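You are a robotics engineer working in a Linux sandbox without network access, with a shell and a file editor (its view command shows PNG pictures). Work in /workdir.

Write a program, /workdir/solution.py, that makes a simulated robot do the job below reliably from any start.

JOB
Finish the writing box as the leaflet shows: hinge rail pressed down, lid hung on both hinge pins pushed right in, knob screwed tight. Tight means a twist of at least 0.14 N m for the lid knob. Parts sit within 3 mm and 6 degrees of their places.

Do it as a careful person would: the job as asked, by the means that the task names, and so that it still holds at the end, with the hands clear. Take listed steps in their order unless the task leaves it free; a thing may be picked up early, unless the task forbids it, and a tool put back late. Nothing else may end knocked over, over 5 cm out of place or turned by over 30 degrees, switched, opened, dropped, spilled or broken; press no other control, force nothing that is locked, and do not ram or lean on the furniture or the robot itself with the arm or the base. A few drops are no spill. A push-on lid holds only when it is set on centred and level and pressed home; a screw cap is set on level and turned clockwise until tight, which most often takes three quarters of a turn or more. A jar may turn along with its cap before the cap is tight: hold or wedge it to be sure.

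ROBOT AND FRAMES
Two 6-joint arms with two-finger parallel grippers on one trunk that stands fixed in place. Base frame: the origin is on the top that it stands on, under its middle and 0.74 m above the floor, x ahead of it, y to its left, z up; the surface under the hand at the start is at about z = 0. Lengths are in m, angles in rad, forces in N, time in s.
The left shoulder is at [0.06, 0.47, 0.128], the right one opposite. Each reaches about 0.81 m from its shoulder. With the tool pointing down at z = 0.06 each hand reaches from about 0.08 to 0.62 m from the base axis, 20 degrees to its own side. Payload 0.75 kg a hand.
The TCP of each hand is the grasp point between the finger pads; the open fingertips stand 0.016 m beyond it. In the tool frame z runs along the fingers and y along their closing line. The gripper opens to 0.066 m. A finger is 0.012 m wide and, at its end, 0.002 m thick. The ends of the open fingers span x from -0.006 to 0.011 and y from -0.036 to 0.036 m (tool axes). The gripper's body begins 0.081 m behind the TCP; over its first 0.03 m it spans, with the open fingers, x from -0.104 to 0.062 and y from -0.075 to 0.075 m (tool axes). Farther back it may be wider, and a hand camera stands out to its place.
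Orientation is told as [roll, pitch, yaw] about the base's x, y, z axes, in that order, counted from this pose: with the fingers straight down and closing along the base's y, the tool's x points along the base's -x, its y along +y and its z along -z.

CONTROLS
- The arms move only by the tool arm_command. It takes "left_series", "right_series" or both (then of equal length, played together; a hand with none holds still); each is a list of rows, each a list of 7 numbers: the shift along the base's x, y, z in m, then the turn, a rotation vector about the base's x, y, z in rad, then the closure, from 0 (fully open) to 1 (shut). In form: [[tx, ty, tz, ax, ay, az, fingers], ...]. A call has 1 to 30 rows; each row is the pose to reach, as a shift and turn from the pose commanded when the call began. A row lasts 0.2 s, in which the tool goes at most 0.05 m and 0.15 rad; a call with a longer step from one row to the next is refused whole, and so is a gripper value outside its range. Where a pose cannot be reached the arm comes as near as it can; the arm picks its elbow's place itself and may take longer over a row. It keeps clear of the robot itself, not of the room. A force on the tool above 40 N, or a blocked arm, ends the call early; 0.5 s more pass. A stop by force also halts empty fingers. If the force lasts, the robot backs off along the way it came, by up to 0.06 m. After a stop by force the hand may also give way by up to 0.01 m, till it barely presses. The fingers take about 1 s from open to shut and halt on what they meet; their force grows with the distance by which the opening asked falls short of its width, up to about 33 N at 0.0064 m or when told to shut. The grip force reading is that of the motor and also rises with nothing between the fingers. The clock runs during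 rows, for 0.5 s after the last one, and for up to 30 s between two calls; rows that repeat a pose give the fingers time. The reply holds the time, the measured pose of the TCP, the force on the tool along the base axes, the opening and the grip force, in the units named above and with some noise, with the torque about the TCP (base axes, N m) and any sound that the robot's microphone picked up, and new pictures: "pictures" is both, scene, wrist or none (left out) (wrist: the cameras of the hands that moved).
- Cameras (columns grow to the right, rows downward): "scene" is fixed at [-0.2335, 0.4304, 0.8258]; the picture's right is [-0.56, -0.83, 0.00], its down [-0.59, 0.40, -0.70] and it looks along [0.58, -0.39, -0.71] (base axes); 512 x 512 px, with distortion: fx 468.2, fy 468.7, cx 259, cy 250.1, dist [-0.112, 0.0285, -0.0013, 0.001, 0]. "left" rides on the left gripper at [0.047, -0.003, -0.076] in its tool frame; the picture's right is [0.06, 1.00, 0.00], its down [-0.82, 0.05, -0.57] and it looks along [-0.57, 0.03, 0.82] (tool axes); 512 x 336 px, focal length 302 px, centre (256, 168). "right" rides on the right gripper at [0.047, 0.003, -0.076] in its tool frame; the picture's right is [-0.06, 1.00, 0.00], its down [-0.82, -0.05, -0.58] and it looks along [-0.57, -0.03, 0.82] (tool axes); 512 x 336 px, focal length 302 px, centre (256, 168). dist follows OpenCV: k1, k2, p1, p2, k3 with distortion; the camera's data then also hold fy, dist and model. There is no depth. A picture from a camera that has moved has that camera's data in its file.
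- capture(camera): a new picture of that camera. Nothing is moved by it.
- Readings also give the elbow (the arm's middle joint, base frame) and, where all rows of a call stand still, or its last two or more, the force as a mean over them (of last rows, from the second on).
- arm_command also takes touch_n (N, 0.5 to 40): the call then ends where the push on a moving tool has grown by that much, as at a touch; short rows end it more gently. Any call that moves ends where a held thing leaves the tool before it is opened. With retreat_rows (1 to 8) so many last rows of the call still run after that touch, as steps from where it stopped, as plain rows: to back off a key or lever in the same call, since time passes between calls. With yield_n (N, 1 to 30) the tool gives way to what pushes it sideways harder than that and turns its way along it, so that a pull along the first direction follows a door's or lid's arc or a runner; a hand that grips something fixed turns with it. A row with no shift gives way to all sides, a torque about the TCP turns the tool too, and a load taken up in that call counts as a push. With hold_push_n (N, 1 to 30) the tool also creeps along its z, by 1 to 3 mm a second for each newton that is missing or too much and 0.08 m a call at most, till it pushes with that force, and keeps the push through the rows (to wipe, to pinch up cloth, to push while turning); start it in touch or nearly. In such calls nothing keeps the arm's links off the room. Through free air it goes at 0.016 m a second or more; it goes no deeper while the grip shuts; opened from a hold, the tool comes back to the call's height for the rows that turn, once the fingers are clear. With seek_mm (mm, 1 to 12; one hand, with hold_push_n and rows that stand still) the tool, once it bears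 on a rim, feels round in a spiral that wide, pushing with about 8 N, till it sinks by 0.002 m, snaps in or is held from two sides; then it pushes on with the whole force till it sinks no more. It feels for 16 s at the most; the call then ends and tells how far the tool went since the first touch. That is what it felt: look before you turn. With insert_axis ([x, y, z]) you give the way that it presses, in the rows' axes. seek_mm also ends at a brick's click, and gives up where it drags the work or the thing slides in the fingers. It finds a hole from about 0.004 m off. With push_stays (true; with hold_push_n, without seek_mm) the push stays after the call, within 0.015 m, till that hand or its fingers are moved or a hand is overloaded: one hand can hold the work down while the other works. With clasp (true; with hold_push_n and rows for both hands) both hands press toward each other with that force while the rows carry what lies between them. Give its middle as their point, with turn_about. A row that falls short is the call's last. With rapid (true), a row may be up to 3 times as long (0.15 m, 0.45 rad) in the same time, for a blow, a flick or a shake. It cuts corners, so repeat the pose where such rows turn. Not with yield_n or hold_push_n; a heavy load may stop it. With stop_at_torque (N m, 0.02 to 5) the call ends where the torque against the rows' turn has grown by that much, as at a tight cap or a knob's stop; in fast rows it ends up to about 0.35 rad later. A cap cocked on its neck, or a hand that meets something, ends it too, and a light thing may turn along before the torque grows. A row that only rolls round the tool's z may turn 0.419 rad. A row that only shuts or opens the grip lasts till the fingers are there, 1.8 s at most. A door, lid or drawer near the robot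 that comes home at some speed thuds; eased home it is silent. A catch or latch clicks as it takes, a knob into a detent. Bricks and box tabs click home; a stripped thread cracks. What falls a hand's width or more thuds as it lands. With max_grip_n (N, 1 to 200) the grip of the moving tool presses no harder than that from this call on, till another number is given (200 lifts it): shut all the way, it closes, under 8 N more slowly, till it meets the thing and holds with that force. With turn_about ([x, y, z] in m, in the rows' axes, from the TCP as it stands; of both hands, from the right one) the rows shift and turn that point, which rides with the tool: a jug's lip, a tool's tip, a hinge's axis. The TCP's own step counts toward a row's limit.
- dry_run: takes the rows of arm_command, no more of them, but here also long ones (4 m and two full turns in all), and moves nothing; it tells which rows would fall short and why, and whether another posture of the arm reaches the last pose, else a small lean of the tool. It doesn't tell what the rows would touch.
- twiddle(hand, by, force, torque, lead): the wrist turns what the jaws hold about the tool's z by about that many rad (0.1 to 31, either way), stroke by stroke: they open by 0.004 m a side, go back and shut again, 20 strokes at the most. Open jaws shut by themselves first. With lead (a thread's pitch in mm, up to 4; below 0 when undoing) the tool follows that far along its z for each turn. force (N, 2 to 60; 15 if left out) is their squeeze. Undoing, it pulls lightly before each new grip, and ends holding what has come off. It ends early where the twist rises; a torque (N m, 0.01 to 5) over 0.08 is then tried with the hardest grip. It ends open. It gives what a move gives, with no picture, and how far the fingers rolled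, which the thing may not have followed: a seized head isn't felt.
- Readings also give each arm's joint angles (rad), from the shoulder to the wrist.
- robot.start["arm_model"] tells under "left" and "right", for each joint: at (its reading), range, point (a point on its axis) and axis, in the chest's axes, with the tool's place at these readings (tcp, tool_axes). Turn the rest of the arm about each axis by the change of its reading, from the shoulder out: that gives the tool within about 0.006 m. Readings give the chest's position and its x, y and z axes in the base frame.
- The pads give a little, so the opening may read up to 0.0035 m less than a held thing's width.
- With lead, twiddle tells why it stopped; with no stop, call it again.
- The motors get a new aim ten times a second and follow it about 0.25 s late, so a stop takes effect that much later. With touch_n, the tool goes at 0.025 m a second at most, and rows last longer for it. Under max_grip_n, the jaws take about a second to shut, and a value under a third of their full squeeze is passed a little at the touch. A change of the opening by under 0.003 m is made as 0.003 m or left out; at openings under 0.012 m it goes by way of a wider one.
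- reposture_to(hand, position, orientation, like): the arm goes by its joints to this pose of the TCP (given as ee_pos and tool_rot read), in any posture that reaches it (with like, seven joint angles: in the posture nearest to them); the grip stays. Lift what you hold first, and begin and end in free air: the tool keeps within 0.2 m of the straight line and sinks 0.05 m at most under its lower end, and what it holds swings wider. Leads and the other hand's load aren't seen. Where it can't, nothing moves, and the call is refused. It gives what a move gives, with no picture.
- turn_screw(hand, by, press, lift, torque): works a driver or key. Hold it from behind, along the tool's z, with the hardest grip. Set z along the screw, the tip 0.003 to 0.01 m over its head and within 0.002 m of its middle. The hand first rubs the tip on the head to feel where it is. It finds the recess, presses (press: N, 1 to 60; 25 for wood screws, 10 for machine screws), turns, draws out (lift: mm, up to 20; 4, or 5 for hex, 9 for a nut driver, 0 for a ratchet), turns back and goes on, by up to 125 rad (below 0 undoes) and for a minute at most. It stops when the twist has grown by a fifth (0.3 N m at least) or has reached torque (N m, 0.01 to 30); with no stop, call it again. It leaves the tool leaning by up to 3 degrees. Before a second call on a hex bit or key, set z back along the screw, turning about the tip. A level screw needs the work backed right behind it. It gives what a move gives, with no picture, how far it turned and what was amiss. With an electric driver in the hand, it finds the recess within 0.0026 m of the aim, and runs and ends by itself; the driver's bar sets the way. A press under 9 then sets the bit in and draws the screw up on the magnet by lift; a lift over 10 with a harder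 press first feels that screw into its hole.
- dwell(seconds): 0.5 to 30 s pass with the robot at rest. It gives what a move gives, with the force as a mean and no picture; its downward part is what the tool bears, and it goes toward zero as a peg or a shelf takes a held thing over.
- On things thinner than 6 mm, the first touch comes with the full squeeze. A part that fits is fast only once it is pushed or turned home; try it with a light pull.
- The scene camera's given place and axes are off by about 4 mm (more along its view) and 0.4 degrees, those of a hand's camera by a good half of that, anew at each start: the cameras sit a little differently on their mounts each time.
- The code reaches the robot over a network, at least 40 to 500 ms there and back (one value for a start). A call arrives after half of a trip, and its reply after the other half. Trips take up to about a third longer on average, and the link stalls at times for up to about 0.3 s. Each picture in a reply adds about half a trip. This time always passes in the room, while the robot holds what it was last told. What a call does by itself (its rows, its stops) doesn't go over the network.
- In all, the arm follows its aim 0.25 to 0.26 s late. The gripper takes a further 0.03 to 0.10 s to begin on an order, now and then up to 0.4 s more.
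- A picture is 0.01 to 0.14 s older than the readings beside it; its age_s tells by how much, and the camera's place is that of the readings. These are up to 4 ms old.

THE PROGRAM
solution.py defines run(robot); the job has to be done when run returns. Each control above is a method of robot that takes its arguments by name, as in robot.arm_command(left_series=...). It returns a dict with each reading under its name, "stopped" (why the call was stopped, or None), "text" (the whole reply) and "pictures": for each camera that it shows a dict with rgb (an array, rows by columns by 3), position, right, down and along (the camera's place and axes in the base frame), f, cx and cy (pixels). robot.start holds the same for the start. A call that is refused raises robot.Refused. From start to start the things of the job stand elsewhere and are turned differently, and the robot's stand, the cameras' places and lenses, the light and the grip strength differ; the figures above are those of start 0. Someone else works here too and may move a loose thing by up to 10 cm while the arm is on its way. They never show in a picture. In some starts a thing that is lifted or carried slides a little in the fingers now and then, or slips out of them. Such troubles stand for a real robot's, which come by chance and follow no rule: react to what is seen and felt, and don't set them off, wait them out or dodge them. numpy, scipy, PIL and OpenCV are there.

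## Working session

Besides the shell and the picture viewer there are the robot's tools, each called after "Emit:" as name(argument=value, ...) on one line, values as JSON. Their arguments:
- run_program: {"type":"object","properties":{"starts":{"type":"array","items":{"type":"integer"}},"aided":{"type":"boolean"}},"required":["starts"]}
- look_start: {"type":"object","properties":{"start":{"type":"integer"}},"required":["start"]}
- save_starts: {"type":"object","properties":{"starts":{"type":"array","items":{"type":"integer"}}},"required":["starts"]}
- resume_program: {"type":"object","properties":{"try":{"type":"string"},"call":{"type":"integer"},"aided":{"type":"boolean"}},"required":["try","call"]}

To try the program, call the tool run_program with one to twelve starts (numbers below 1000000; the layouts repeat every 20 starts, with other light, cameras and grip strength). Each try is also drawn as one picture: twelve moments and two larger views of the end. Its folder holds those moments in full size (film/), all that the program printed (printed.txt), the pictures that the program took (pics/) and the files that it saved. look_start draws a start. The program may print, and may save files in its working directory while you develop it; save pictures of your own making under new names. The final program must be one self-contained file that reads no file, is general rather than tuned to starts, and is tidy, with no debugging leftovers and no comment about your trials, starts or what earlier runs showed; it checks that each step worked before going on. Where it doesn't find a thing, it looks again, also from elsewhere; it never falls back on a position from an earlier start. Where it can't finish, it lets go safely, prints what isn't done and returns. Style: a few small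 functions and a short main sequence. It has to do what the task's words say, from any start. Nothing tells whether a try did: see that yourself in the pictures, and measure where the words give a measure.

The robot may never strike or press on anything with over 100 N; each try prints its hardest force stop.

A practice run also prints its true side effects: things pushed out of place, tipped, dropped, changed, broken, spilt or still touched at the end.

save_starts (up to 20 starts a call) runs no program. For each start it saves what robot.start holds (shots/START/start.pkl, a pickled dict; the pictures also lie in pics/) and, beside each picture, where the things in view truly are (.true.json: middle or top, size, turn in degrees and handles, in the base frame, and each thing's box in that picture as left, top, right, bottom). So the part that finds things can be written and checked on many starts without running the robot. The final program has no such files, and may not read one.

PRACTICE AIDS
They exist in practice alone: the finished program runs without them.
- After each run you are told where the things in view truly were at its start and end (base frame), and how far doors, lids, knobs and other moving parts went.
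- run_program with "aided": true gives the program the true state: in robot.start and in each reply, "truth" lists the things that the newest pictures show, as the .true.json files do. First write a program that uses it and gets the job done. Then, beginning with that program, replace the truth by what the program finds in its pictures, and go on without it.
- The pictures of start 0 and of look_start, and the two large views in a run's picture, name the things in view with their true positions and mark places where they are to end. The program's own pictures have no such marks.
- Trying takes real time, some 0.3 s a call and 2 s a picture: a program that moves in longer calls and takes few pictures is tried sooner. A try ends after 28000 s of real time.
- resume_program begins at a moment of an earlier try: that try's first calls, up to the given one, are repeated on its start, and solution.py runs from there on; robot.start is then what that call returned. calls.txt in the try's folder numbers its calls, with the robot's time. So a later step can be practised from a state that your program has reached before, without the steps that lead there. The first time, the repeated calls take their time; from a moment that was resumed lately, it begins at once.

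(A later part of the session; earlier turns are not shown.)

```bash
cd /workdir && cat src/50_cell.py src/60_search.py
```

```text
# ---------------------------------------------------------------- the workplace

HOLDERS = {"partition": shift(-65, 290, 18), "hinge rail": shift(66.2, -250, 27.2), "left pin": shift(30.4, 216.4, 33.3),
           "right pin": shift(90.2, 171.6, 33.3) @ spin("z", 180), "pen rest": shift(90, 302.3, 23)}


def share(tally, body):
    """How many of a body's edge points were found in all views, and what share of them that is."""
    found, sought = sum((count for (_, seen), count in tally.items() if seen is body), np.zeros(2))
    return found, found / max(sought, 1)


class Cell:
    """The robot and all that is known of the things round it. A part without a parent frame has yet to be found."""

    def __init__(self, robot):
        self.robot = robot
        self.left, self.right = self.arms = [Arm(self, "left", 1), Arm(self, "right", -1)]
        self.scene = Frame("scene", None, camera_pose(robot.start["pictures"]["scene"]), cov=spread((3, 3, 6), 0.3))
        self.board = Frame("board", None, np.eye(4), bench_shape())
        self.box = Frame("box", self.board, np.eye(4), box_shape())
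        self.leaflet = Frame("leaflet", self.board, np.eye(4), leaflet_shape())
        self.parts = self.partition, self.rail, self.lid, *self.pins, self.knob, self.rest = make_parts()
        for part in self.parts:
            if part.name in HOLDERS:
                part.parent, part.pose = self.board, HOLDERS[part.name]
                part.cov = spread((1, 1, 0.5), (1, 1, 1))

    def call(self, control, **arguments):
        reply = self.reply = getattr(self.robot, control)(**arguments)
        for arm in self.arms:
            arm.read(reply)
        return reply

    def view(self, camera):
        return View(camera, self.robot.capture(camera=camera.name)["pictures"][camera.name])

    def things(self):
        return [self.board, self.box] + [part for part in self.parts if part.parent]

    def bodies(self):
        return self.things() + [frame for arm in self.arms for frame in (arm.hand, *arm.fingers)]

    def arm(self, sign):
        return self.left if sign > 0 else self.right

    def look(self, arms, parts=(), rounds=3):
        """Fits some hands, the box, which has play between its stops, and some parts to new pictures from those hands."""
        self.views = [self.view(arm.camera) for arm in arms]
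        for arm, view in zip(arms, self.views):
            if arm.hand.cov[0, 0] > 4:
                fit([view], self.bodies(), [arm.hand], [thing for thing in self.things() if thing not in parts])
                arm.hand.cov = arm.hand.cov + spread(0.7, 0.2)
        self.box.cov = spread((0.6, 0.6, 0.02), (0.01, 0.01, 0.3))
        tally = fit(self.views, self.bodies(), [arm.hand for arm in arms] + [self.box, *parts], self.things(), rounds)
        for arm in arms:
            arm.rebias()
        return tally


def room(cell, arm, placed, opening=WIDE, without=None):
    """How far a hand in some pose stays from all things but one; far below zero if it cannot get there."""
    if arm.solve(placed) is None:
        return -99
    pieces = [Frame("hand", None, placed, arm.hand.shape)]
    pieces += [Frame("finger", None, placed @ shift(y=k * opening / 2), finger.shape) for finger, k in zip(arm.fingers, SIDES)]
    return min(piece.gap(thing) for piece in pieces for thing in cell.things() + [cell.leaflet] if thing is not without)


def stand_by(cell, *arms):
    """Takes hands out of the way, each to where it overlooks its half of the board."""
    for arm in arms:
        placed = cell.board.pose @ hand_at((-100, 220 * arm.sign, 230), -25 * arm.sign, -10)
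        if np.linalg.norm(between(arm.hand.pose, placed)) > 25:
            arm.travel(placed, within=15)


def outline(x, y, gap):
    """Points round a rectangle with these half sides, and the outward direction at each."""
    rows = [(along, y * k, 0, 0, k, 0) for along in np.arange(gap - x, x, gap) for k in SIDES]
    rows += [(x * k, along, 0, k, 0, 0) for along in np.arange(gap - y, y, gap) for k in SIDES]
    return np.split(np.array(rows, float), 2, axis=1)


def find_board(cell, view):
    """Places the board where it stands out warm from the table and the box bright from the board; tells if that fits."""
    centres = np.array([(x, y, 0) for x in range(180, 480, 6) for y in range(-180, 180, 6)])
    (edge, outward), (rim, beyond) = outline(160, 360, 25), outline(54, 89, 10)
    pairs = [(edge - 12 * outward + (0, 0, 8), edge + 12 * outward + (0, 0, 8), (1, 0, -1)),
             (rim + (-45, 0, BOX_TOP), rim + 30 * beyond + (-45, 0, 40), (0.5, 0.5, 0))]
    best = []
    for yaw in range(-24, 25, 3):
        scores = 0
        for *points, weights in pairs:
            inner, outer = (np.log(view.sample(view.pixels(centres[:, None] + apply(spin("z", yaw), p))).clip(0) + 10) for p in points)
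            scores = scores + np.clip((inner - outer) @ weights, -0.2, 0.6).sum(1)
        best.append((scores.max(), yaw, *centres[scores.argmax(), :2]))
    _, yaw, x, y = max(best)
    cell.board.pose, cell.board.cov = shift(x, y) @ spin("z", yaw), spread((10, 10, 0.01), (0.001, 0.001, 2))
    tally = fit([view], cell.bodies(), [cell.board], [cell.board, cell.box], rounds=4)
    return share(tally, cell.board)[1] + share(tally, cell.box)[1] > 1.0


def calibrate_camera(arm):
    """Finds how the camera sits on the hand, from the outlines of the fingers at two openings."""
    views, fingers = [], []
    for opening in (WIDE, 40):
        arm.grip(opening)
        views.append(arm.cell.view(arm.camera))
        fingers.append([Frame("finger", arm.hand, finger.pose, finger.shape) for finger in arm.fingers])
    arm.grip(WIDE)
    for view, pair in zip(views, fingers):
        fit([view], arm.cell.things() + pair, [arm.camera], pair, rounds=4)


def survey(cell):
    """Finds the board, and how each camera sits on its hand and each hand stands to the board."""
    if not find_board(cell, View(cell.scene, cell.robot.start["pictures"]["scene"])):
        for arm in cell.arms:
            arm.travel(hand_at((330, 520 * arm.sign, 280)), within=15)
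        if not find_board(cell, cell.view(cell.scene)):
            raise Trouble("the board is nowhere to be seen")
    stand_by(cell, *cell.arms)
    for arm in cell.arms:
        for _ in range(3):
            arm.bias, arm.hand.cov = np.zeros(6), spread(10, 3.5)
            arm.hand.pose = arm.reading
            if share(cell.look([arm], rounds=4), cell.board)[1] > 0.6:
                break
            arm.go(shift(30, -20 * arm.sign, 10) @ arm.reading, within=10)
        else:
            raise Trouble(f"the {arm.side} hand's camera does not make out the board")
        calibrate_camera(arm)
        arm.hand.cov = spread(3, 1)
        cell.look([arm])


# ---------------------------------------------------------------- finding a part that may be anywhere

class Relief:
    """The height of all that is known to stand on the table, in the board's frame."""

    def __init__(self, cell):
        grid = np.stack(np.meshgrid(np.arange(-300, 201, 4), np.arange(-500, 501, 4), [0], indexing="ij"), -1)[:, :, 0]
        eye = np.array([0, 0, 1e5])
        standing = [thing for thing in cell.things() if cell.board in thing.chain()]
        rays = unit(apply(cell.board.pose, grid.reshape(-1, 3)) - eye)
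        self.heights = (eye[2] + cast(standing, eye, rays)[0] * rays[:, 2]).reshape(grid.shape[:2])

    def under(self, points):
        cells = np.clip(np.round((points[:, :2] + (300, 500)) / 4).astype(int), 0, np.array(self.heights.shape) - 1)
        return self.heights[cells[:, 0], cells[:, 1]]


def stray_patches(cell, view, part):
    """Masks of the largest patches that have a part's colours where something else should show."""
    grid = np.stack(np.meshgrid(*(np.arange(1, size, 3) for size in view.size)), -1)
    rays = view.rays(grid.reshape(-1, 2))
    distance, material, _ = cast(cell.bodies(), view.eye(), rays)
    x, y, _ = apply(inv(cell.board.pose), view.eye() + rays * np.minimum(distance, 1e4)[:, None]).T
    material = np.where((x > -300) & (x < 175) & (np.abs(y) < 500), material, UNKNOWN).reshape(grid.shape[:2]).astype(np.uint8)
    material = cv2.resize(material, tuple(view.size), interpolation=cv2.INTER_NEAREST)
    colour, palette = features(view.rgb), features(PALETTE)
    known = np.isin(material, [MATERIALS.index(name) for name in ("board", "wood")])
    if not known.any():
        return []
    palette += np.median((colour - palette[material])[known], axis=0)
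    misfit = np.linalg.norm(colour - palette[part.shape.solids[0].material], axis=2) + 0.05
    stray = misfit < np.linalg.norm(colour - palette[MATERIALS.index("finger")], axis=2)
    for k in np.unique(material):
        shown = np.median(colour[material == k], axis=0) if (material == k).sum() > 3000 else palette[k]
        explained = (np.linalg.norm(colour - shown, axis=2) < misfit) | (k == UNKNOWN)
        stray &= ~explained | (cv2.dilate((material == k).astype(np.uint8), np.ones((7, 7))) == 0)
    count, labels, stats, _ = cv2.connectedComponentsWithStats(cv2.morphologyEx(stray.astype(np.uint8), cv2.MORPH_CLOSE, np.ones((3, 3))))
    return [labels == k for k in 1 + np.argsort(-stats[1:, cv2.CC_STAT_AREA])[:8] if stats[k, cv2.CC_STAT_AREA] > 20]


def lay(cell, relief, view, part, turn, pixel):
    """Sets a part, turned so, down on what lies behind a pixel; on uneven ground its height and tilt are in doubt."""
    probes = apply(turn, part.shape.probes - part.shape.middle)
    height = BOARD_TOP - probes[:, 2].min()
    for _ in range(3):
        middle = apply(inv(cell.board.pose), view.on_level([pixel], height)[0])
        ground = relief.under(middle + probes * 0.8)
        height = (height + 3 * (ground - probes[:, 2]).max()) / 4
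    part.pose = shift(*middle) @ turn @ shift(*-part.shape.middle)
    part.cov = spread((5, 5, 1), (1, 1, 10), part.pose) if np.ptp(ground) < 1 else spread(8, 9)


def overlap(view, part, patch):
    """How well a part's outline and a patch cover each other."""
    drawn = np.zeros(patch.shape, np.uint8)
    cv2.fillConvexPoly(drawn, cv2.convexHull(view.pixels(part.shape.corners, part.world()).round().clip(-2000, 2000).astype(np.int32)), 1)
    return np.count_nonzero(drawn & patch) / np.count_nonzero(drawn | patch)


def recognise(cell, view, part):
    """Tries a part on the stray patches of a view in all ways that it can lie; keeps the best and tells how good it is."""
    part.parent = None
    relief, patches = Relief(cell), stray_patches(cell, view, part)
    part.parent, guesses, results = cell.board, [], [(0, None, None)]
    for patch in patches:
        pixel = np.argwhere(patch).mean(0)[::-1]
        for rest in part.rests:
            for half in (0, 180):
                tried = []
                for yaw in range(half, half + 180, 15):
                    lay(cell, relief, view, part, spin("z", yaw) @ spin(*rest), pixel)
                    tried.append((overlap(view, part, patch), part.pose, part.cov, patch))
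                guesses.append(max(tried, key=lambda guess: guess[0]))
    for cover, part.pose, part.cov, patch in sorted(guesses, key=lambda guess: -guess[0])[:8]:
        if cover > 0.2:
            found, portion = share(fit([view], cell.bodies(), [part], [part], rounds=4), part)
            results.append((portion * found / (found + 8) * np.sqrt(overlap(view, part, patch)), part.pose, part.cov))
    quality, *best = max(results, key=lambda result: result[0])
    if quality > 0:
        part.pose, part.cov = best
    return quality


def overviews(cell, part):
    """Pictures of the table from more and more places, beginning with the hand that fits a part."""
    arms = [cell.arm(part.side), cell.arm(-part.side)]
    for arm in arms:
        cell.look([arm])
        yield cell.views[0]
    fit([view := cell.view(cell.scene)], cell.bodies(), [cell.scene], cell.things())
    yield view
    for x, y, yaw, dip in ((-20, 60, -70, 70), (60, 200, -90, 65), (-130, 80, -100, 75), (-20, 330, 0, 80), (60, 20, -60, 60)):
        for arm in arms:
            placed = cell.board.pose @ eye_at((x, y * arm.sign, BOARD_TOP), yaw * arm.sign, dip, 300)
            if room(cell, arm, placed) > 20:
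                arm.travel(placed, within=10)
                cell.look([arm])
                stand_by(cell, arm)
                yield cell.views[0]


def close_views(cell, part):
    """Pictures of a part from near by and from different sides."""
    middle = apply(part.world(), part.shape.middle)
    arm = min(cell.arms, key=lambda arm: np.linalg.norm(arm.pivots[0] - middle))
    out = middle - arm.pivots[0]
    distance = 150 + 0.6 * np.ptp(part.shape.corners, axis=0).max()
    places = [eye_at(middle, np.arctan2(out[1], out[0]) / DEG + turn, dip, distance + back) @ shift(x=0.15 * distance)
              for dip, back in ((50, 0), (65, 30)) for turn in (0, 50, -50)]
    for placed in [placed for placed in places if room(cell, arm, placed) > 20][:2]:
        arm.travel(placed, within=10)
        part.parent = None
        cell.look([arm])
        yield cell.views[0]
    stand_by(cell, arm)


def search(cell, part):
    """Finds a part, first roughly and then from near by."""
    part.parent = None
    stand_by(cell, *cell.arms)
    for view in overviews(cell, part):
        if recognise(cell, view, part) > 0.25 and any(recognise(cell, near, part) > 0.5 for near in close_views(cell, part)):
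            return
        part.parent = None
    raise Trouble(f"the {part.name} is nowhere to be seen")
```

```bash
cd /workdir && cat src/70_skills.py src/80_steps.py src/90_main.py
```

```text
# ---------------------------------------------------------------- taking, carrying and putting

SLACK = 17  # by how much more than a part's width the fingers open


def sight(cell, arms, part, doubt):
    """Fits a part, taken to be where it was with some more doubt, to new pictures; it is lost if they do not show it."""
    part.cov = doubt
    found, portion = share(cell.look(arms, [part]), part)
    if found < 5 or portion < 0.3:
        if part.parent not in [arm.hand for arm in arms]:
            part.parent = None
        raise Trouble(f"the {part.name} is not where it was")


def misplacement(cell, part, goal):
    """How far a part's marks are from where they are at a goal, along the box's axes."""
    return apply(inv(cell.box.world()) @ part.world(), part.marks) - apply(goal, part.marks)


def inward(part):
    """The direction in which a part goes home."""
    return unit(np.subtract(part.way[-1], part.way[-2]))


def engaged(cell, part):
    """Whether a part is on its way in."""
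    way = np.linspace(part.way[0], (0, 0, 0), 30)
    return np.linalg.norm(misplacement(cell, part, part.seat) - way[:, None], axis=2).max(1).min() < 5


def holds(arm, part):
    return abs(arm.opening - (part.width - 1)) < 2


def choose_grasp(cell, arm, part, goal, grasps):
    """The best grasp that is clear of other things both where a part lies and at its goal, or None."""
    options = []
    for rank, grasp in enumerate(grasps):
        for twin in (spin("z", twin) for twin in part.twins):
            joints = arm.solve(part.world() @ twin @ grasp)
            if joints is not None:
                options.append((0.25 * rank + 0.3 * abs(joints[3]) + 0.15 * abs(joints[5]), twin, grasp))
    best = (-2.0, None, None)
    for _, twin, grasp in sorted(options, key=lambda option: option[0])[:60]:
        ends = cell.box.world() @ goal @ grasp, part.world() @ twin @ grasp
        there, here = (min(room(cell, arm, shift(z=z) @ end, part.width + slack, part)
                           for z, slack in ((0, 0), (0, SLACK), (15, SLACK), (40, SLACK))) for end in ends)
        if there > -1.5 and min(here, 4) > best[0] + 1:
            best = (here, twin, grasp)
            if here > 3:
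                break
    if best[1] is not None:
        part.pose = part.pose @ best[1]
    return best[2]


def take(cell, arm, part, grasp):
    """Grips a part, looking at it twice on the way down."""
    arm.travel(shift(z=55) @ part.world() @ grasp)
    sight(cell, [arm], part, 2 * part.cov + spread((3, 3, 0.5), (0.3, 0.3, 2), part.world()))
    arm.grip(part.width + SLACK)
    arm.go(shift(z=22) @ part.world() @ grasp)
    sight(cell, [arm], part, part.cov + spread((1.5, 1.5, 0.3), (0.2, 0.2, 1), part.world()))
    arm.go(part.world() @ grasp, within=1.2, pace=12)
    arm.grip(0)
    if not holds(arm, part):
        part.parent = None
        raise Trouble(f"the fingers missed the {part.name}")
    part.attach(arm.hand)
    arm.taken = arm.hand.pose


def carry(cell, arm, part, goal):
    """Lifts a held part over all that stands on the board and brings it above a goal."""
    target = cell.box.world() @ goal @ inv(part.pose)
    top = max(apply(thing.world(), thing.shape.corners)[:, 2].max() for thing in cell.things() if thing is not part)
    hangs = max(placed[2, 3] - apply(placed @ part.pose, part.shape.corners)[:, 2].min() for placed in (arm.hand.pose, target))
    level = max(top + 14 + max(hangs, 18), target[2, 3])
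    arm.glide(shift(z=min(30, max(level - arm.hand.pose[2, 3], 1))) @ arm.hand.pose, pace=10)
    arm.travel(shift(z=level - target[2, 3]) @ target, level)


def watch(cell, arm, post, work):
    """Brings a hand to a post in the box's frame, or as far behind it as the other hand needs for its work there."""
    others = cell.arm(-arm.sign).hand, Frame("hand", cell.box, work, arm.hand.shape)
    for back in range(0, 121, 15):
        placed = cell.box.world() @ post @ shift(0.57 * back, 0, -0.82 * back)
        if min(Frame("hand", None, placed, arm.hand.shape).gap(other) for other in others) > 20:
            break
    if np.linalg.norm(between(arm.hand.pose, placed)) > 15:
        arm.travel(placed, within=8)


def align(cell, arm, part, goal, tolerance, direction):
    """Brings a held part to a goal in the box's frame, exactly across a direction, as both hands' cameras see it."""
    for _ in range(4):
        arm.go(cell.box.world() @ goal @ inv(part.pose), within=tolerance, pace=15, points=apply(part.pose, part.marks))
        sight(cell, cell.arms, part, spread(1.2, 1.2))
        error = misplacement(cell, part, goal)
        if np.linalg.norm(np.cross(error, direction), axis=1).max() < 1.3 * tolerance and np.abs(error @ direction).max() < 2:
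            break


def offer(cell, arm, part, goal, entry, grasps, post):
    """Fetches a part and holds it above the entry to a goal, with the other hand watching."""
    if part.parent is not arm.hand:
        if part.parent is None:
            search(cell, part)
        stand_by(cell, cell.arm(-arm.sign))
        grasp = choose_grasp(cell, arm, part, goal, grasps)
        if grasp is None:
            part.parent = None
            raise Trouble(f"the {part.name} lies so that it cannot be taken")
        take(cell, arm, part, grasp)
    if not engaged(cell, part):
        stand_by(cell, cell.arm(-arm.sign))
        carry(cell, arm, part, entry)
    watch(cell, cell.arm(-arm.sign), post, goal @ inv(part.pose))
    sight(cell, cell.arms, part, spread(2.5, 2.5))


def feed(cell, arm, part):
    """Leads a held part along its way in short steps, until it lags; tells how far it still has to go."""
    direction = inward(part)
    for step in part.way[1:]:
        goal = shift(*step) @ part.seat
        arm.glide(cell.box.world() @ goal @ inv(part.pose), pace=3, free=False)
        if -(misplacement(cell, part, goal) @ direction).mean() > 4.5 + 2 * abs(direction[2]):
            break
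    sight(cell, cell.arms, part, spread(1.5, 1.2))
    return -(misplacement(cell, part, part.seat) @ direction).min()


def insert(cell, part, depth):
    """Fetches a part and leads it in until it is within some depth of its seat, aiming anew when it catches."""
    arm, entry = cell.arm(part.side), shift(*part.way[0]) @ part.seat
    offer(cell, arm, part, part.seat, entry, part.grasps, part.post)
    for _ in range(5):
        align(cell, arm, part, entry, part.tolerance, inward(part))
        if feed(cell, arm, part) < depth and engaged(cell, part):
            return arm
        arm.relax()
        arm.glide(cell.box.world() @ entry @ inv(part.pose), pace=8, free=False)
    raise Trouble(f"the {part.name} does not go in")


def release(cell, arm, part, away=(0, 0, 45)):
    """Lets a part go and draws back from it."""
    arm.relax()
    arm.grip(part.width + SLACK)
    part.attach(cell.box)
    arm.go(shift(*away) @ arm.hand.pose, pace=15, within=5)
    arm.grip(WIDE)


def confirm(cell, part, limits):
    """Looks whether a part that has been let go sits within some limits, along the box's axes, of its seat."""
    sight(cell, cell.arms, part, spread(1.5, 1.5))
    if (np.abs(misplacement(cell, part, part.seat)) > limits).any():
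        raise Trouble(f"the {part.name} does not sit right")


def recover(cell):
    """After trouble, stops all leaning and lifts the hands that hold nothing."""
    for arm in cell.arms:
        arm.relax()
        for part in cell.parts:
            if part.parent is arm.hand:
                arm.grip(0)
                if not holds(arm, part):
                    part.parent = None
        if not any(part.parent is arm.hand for part in cell.parts) and arm.closure > 0:
            arm.grip(min(arm.opening + SLACK, WIDE))
            arm.go(shift(z=max(130 - arm.hand.pose[2, 3], 5)) @ arm.hand.pose, pace=15, within=10)
            arm.grip(WIDE)


# ---------------------------------------------------------------- the steps of the leaflet

def press(arm, force):
    """Presses down on what a hand holds; tells whether it snapped home."""
    if arm.push((0, 0, -force)):
        raise Trouble("pressing was stopped")
    return "snap" in arm.cell.reply["text"]


def fit_partition(cell, part):
    arm = insert(cell, part, 25)
    press(arm, 15)
    release(cell, arm, part)
    confirm(cell, part, (2.5, 2, 1.5))


def fit_rail(cell, part):
    arm = insert(cell, part, 4.5)
    for force in (12, 20, 27, 33, 38):
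        if press(arm, force):
            break
    release(cell, arm, part)
    confirm(cell, part, (1.5, 1.5, 1))
    part.pose = part.seat


def fit_lid(cell, part):
    arm = insert(cell, part, 2.5)
    for _ in range(3):
        error = misplacement(cell, part, part.seat)
        if np.abs(error[:, 0]).max() < 0.7:
            break
        arm.glide(cell.box.world() @ shift(-0.5 * error[:, 0].mean(), 0, -1) @ part.seat @ inv(part.pose), pace=3, free=False)
        sight(cell, cell.arms, part, spread(0.7, 0.7))
    release(cell, arm, part)
    confirm(cell, part, (1.4, 1.8, 1.2))


def pass_pin(cell, pin):
    """The hand that reaches a pin lays it in the groove between lid and rail, for the other to take."""
    arm = cell.arm(-pin.side)
    goal = HINGE @ spin("z", 90 - 90 * pin.side) @ shift(0, 12, PLATE + 4.9) @ spin("x", 3.3)
    grasps = [spin("x", -3.3) @ tips_at((0, 9, -4.4), 90, lean) for lean in (12, 0, -12, 22)]
    offer(cell, arm, pin, goal, goal, grasps, eye_at((-22, 0, 80), 55 * arm.sign, 25, 290))
    align(cell, arm, pin, shift(z=4) @ goal, 0.8, (0, 0, -1))
    arm.glide(cell.box.world() @ shift(z=-1.5) @ goal @ inv(pin.pose), pace=3, free=False)
    release(cell, arm, pin)
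    sight(cell, cell.arms, pin, spread(2, 3))


def drive_pin(cell, pin, lag):
    """Pushes a pin home by its head with the shut fingers, until they lag so far behind."""
    arm = cell.arm(pin.side)
    nose = np.array([-5.5, 0, 5.3])
    out = misplacement(cell, pin, pin.seat)[0, 1] * pin.side

    def pusher(gap):
        return cell.box.world() @ pin.seat @ hand_at((0, 14.6 + gap, 0), -90, 22) @ shift(*-nose)

    arm.travel(shift(z=25) @ pusher(out + 15), level=110)
    sight(cell, [arm], pin, spread((0.3, 2, 0.3), 0.5))
    arm.grip(0)
    arm.go(pusher(out + 6), within=0.8, pace=12, points=[nose])
    for gap in np.linspace(out, -lag, int((out + lag) / 2.5) + 2):
        arm.glide(pusher(gap), pace=3, free=False)
        if (apply(arm.hand.pose, nose) - apply(pusher(gap), nose))[1] * pin.side > lag:
            break
    arm.go(pusher(out + 15), shift(z=25) @ pusher(out + 15), pace=12, within=5)
    arm.grip(WIDE)


def seat_pin(cell, pin):
    """Pushes a pin that is part of the way in until it is seen to be right in."""
    for lag in (4, 5, 6, 7, None):
        sight(cell, cell.arms, pin, spread((0.3, 3, 0.3), 0.5))
        if misplacement(cell, pin, pin.seat)[0, 1] * pin.side < 1:
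            return
        if lag:
            drive_pin(cell, pin, lag)
    raise Trouble(f"the {pin.name} does not go right in")


def fit_pin(cell, pin):
    arm = cell.arm(pin.side)
    if pin.parent is None:
        search(cell, pin)
    if pin.parent is not arm.hand and (pin.parent is cell.arm(-pin.side).hand or choose_grasp(cell, arm, pin, pin.seat, pin.grasps) is None):
        pass_pin(cell, pin)
    insert(cell, pin, 36)
    release(cell, arm, pin, (0, 20 * pin.side, 30))
    seat_pin(cell, pin)


def screw(cell, knob):
    """Turns the knob down its stud until the twist stops it, with the hand that has the shorter way."""
    arm = min(cell.arms, key=lambda arm: np.linalg.norm(arm.pivots[0] - knob.world()[:3, 3]))
    stand_by(cell, cell.arm(-arm.sign))

    def over(height):
        return hand_at(apply(knob.world(), (0, 0, 22)) + (0, 0, height), -70 * arm.sign)

    for _ in range(6):
        arm.travel(over(22), level=110)
        sight(cell, [arm], knob, spread((0.7, 0.7, 2), 0.5))
        arm.grip(knob.width + SLACK)
        arm.go(over(0), within=0.8, pace=8)
        tight = arm.twiddle(by=31, force=15, torque=0.22, lead=0.7)
        arm.grip(knob.width + SLACK)
        if tight:
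            break
    else:
        raise Trouble("the knob does not come tight")
    arm.go(shift(z=25) @ arm.hand.pose, pace=15, within=5)
    arm.travel(over(25))
    arm.grip(WIDE)
    watch(cell, cell.arm(-arm.sign), eye_at((-71, 0, 85), 70 * arm.sign, 20, 270), inv(cell.box.world()) @ over(0))


def fit_knob(cell, knob):
    if knob.parent is not cell.box or not engaged(cell, knob):
        release(cell, insert(cell, knob, 6.5), knob, (0, 0, 22))
    screw(cell, knob)
    confirm(cell, knob, (2, 2, 1.2))


def fit_rest(cell, part):
    arm = insert(cell, part, 4)
    press(arm, 15)
    release(cell, arm, part)
    confirm(cell, part, (1.5, 1.5, 1.2))


def check_pin(cell, pin):
    """Later work may have let a pin creep out."""
    arm = cell.arm(pin.side)
    stand_by(cell, cell.arm(-pin.side))
    arm.travel(cell.box.world() @ pin.seat @ hand_at((0, 35, 35), -90, 22))
    watch(cell, cell.arm(-pin.side), pin.post, pin.seat @ pin.grasps[0])
    seat_pin(cell, pin)


# ---------------------------------------------------------------- the job

def persist(cell, step, part, tries=6):
    """Does a step, beginning it anew from how things then lie whenever it runs into trouble."""
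    for _ in range(tries - 1):
        try:
            return step(cell, part)
        except Trouble:
            recover(cell)
    step(cell, part)


def clear_away(cell):
    """Sets down whatever is still held and takes both hands away."""
    recover(cell)
    for part in cell.parts:
        for arm in cell.arms:
            if part.parent is arm.hand:
                if not engaged(cell, part):
                    arm.travel(shift(z=40) @ arm.taken)
                    arm.go(shift(z=1) @ arm.taken, pace=10)
                release(cell, arm, part)
    stand_by(cell, *cell.arms)


def run(robot):
    cell = Cell(robot)
    steps = [(fit_partition, cell.partition), (fit_rail, cell.rail), (fit_lid, cell.lid), *((fit_pin, pin) for pin in cell.pins),
             (fit_knob, cell.knob), (fit_rest, cell.rest), *((check_pin, pin) for pin in cell.pins)]
    try:
        survey(cell)
        search(cell, cell.lid)
        search(cell, cell.knob)
        while steps:
            persist(cell, *steps[0])
            steps.pop(0)
    except (Trouble, robot.Refused) as trouble:
        print(f"Stopped because {trouble}. Not done:", ", ".join(dict.fromkeys(part.name for _, part in steps)))
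    try:
        clear_away(cell)
    except (Trouble, robot.Refused) as trouble:
        print(f"The hands could not be taken away because {trouble}.")
```

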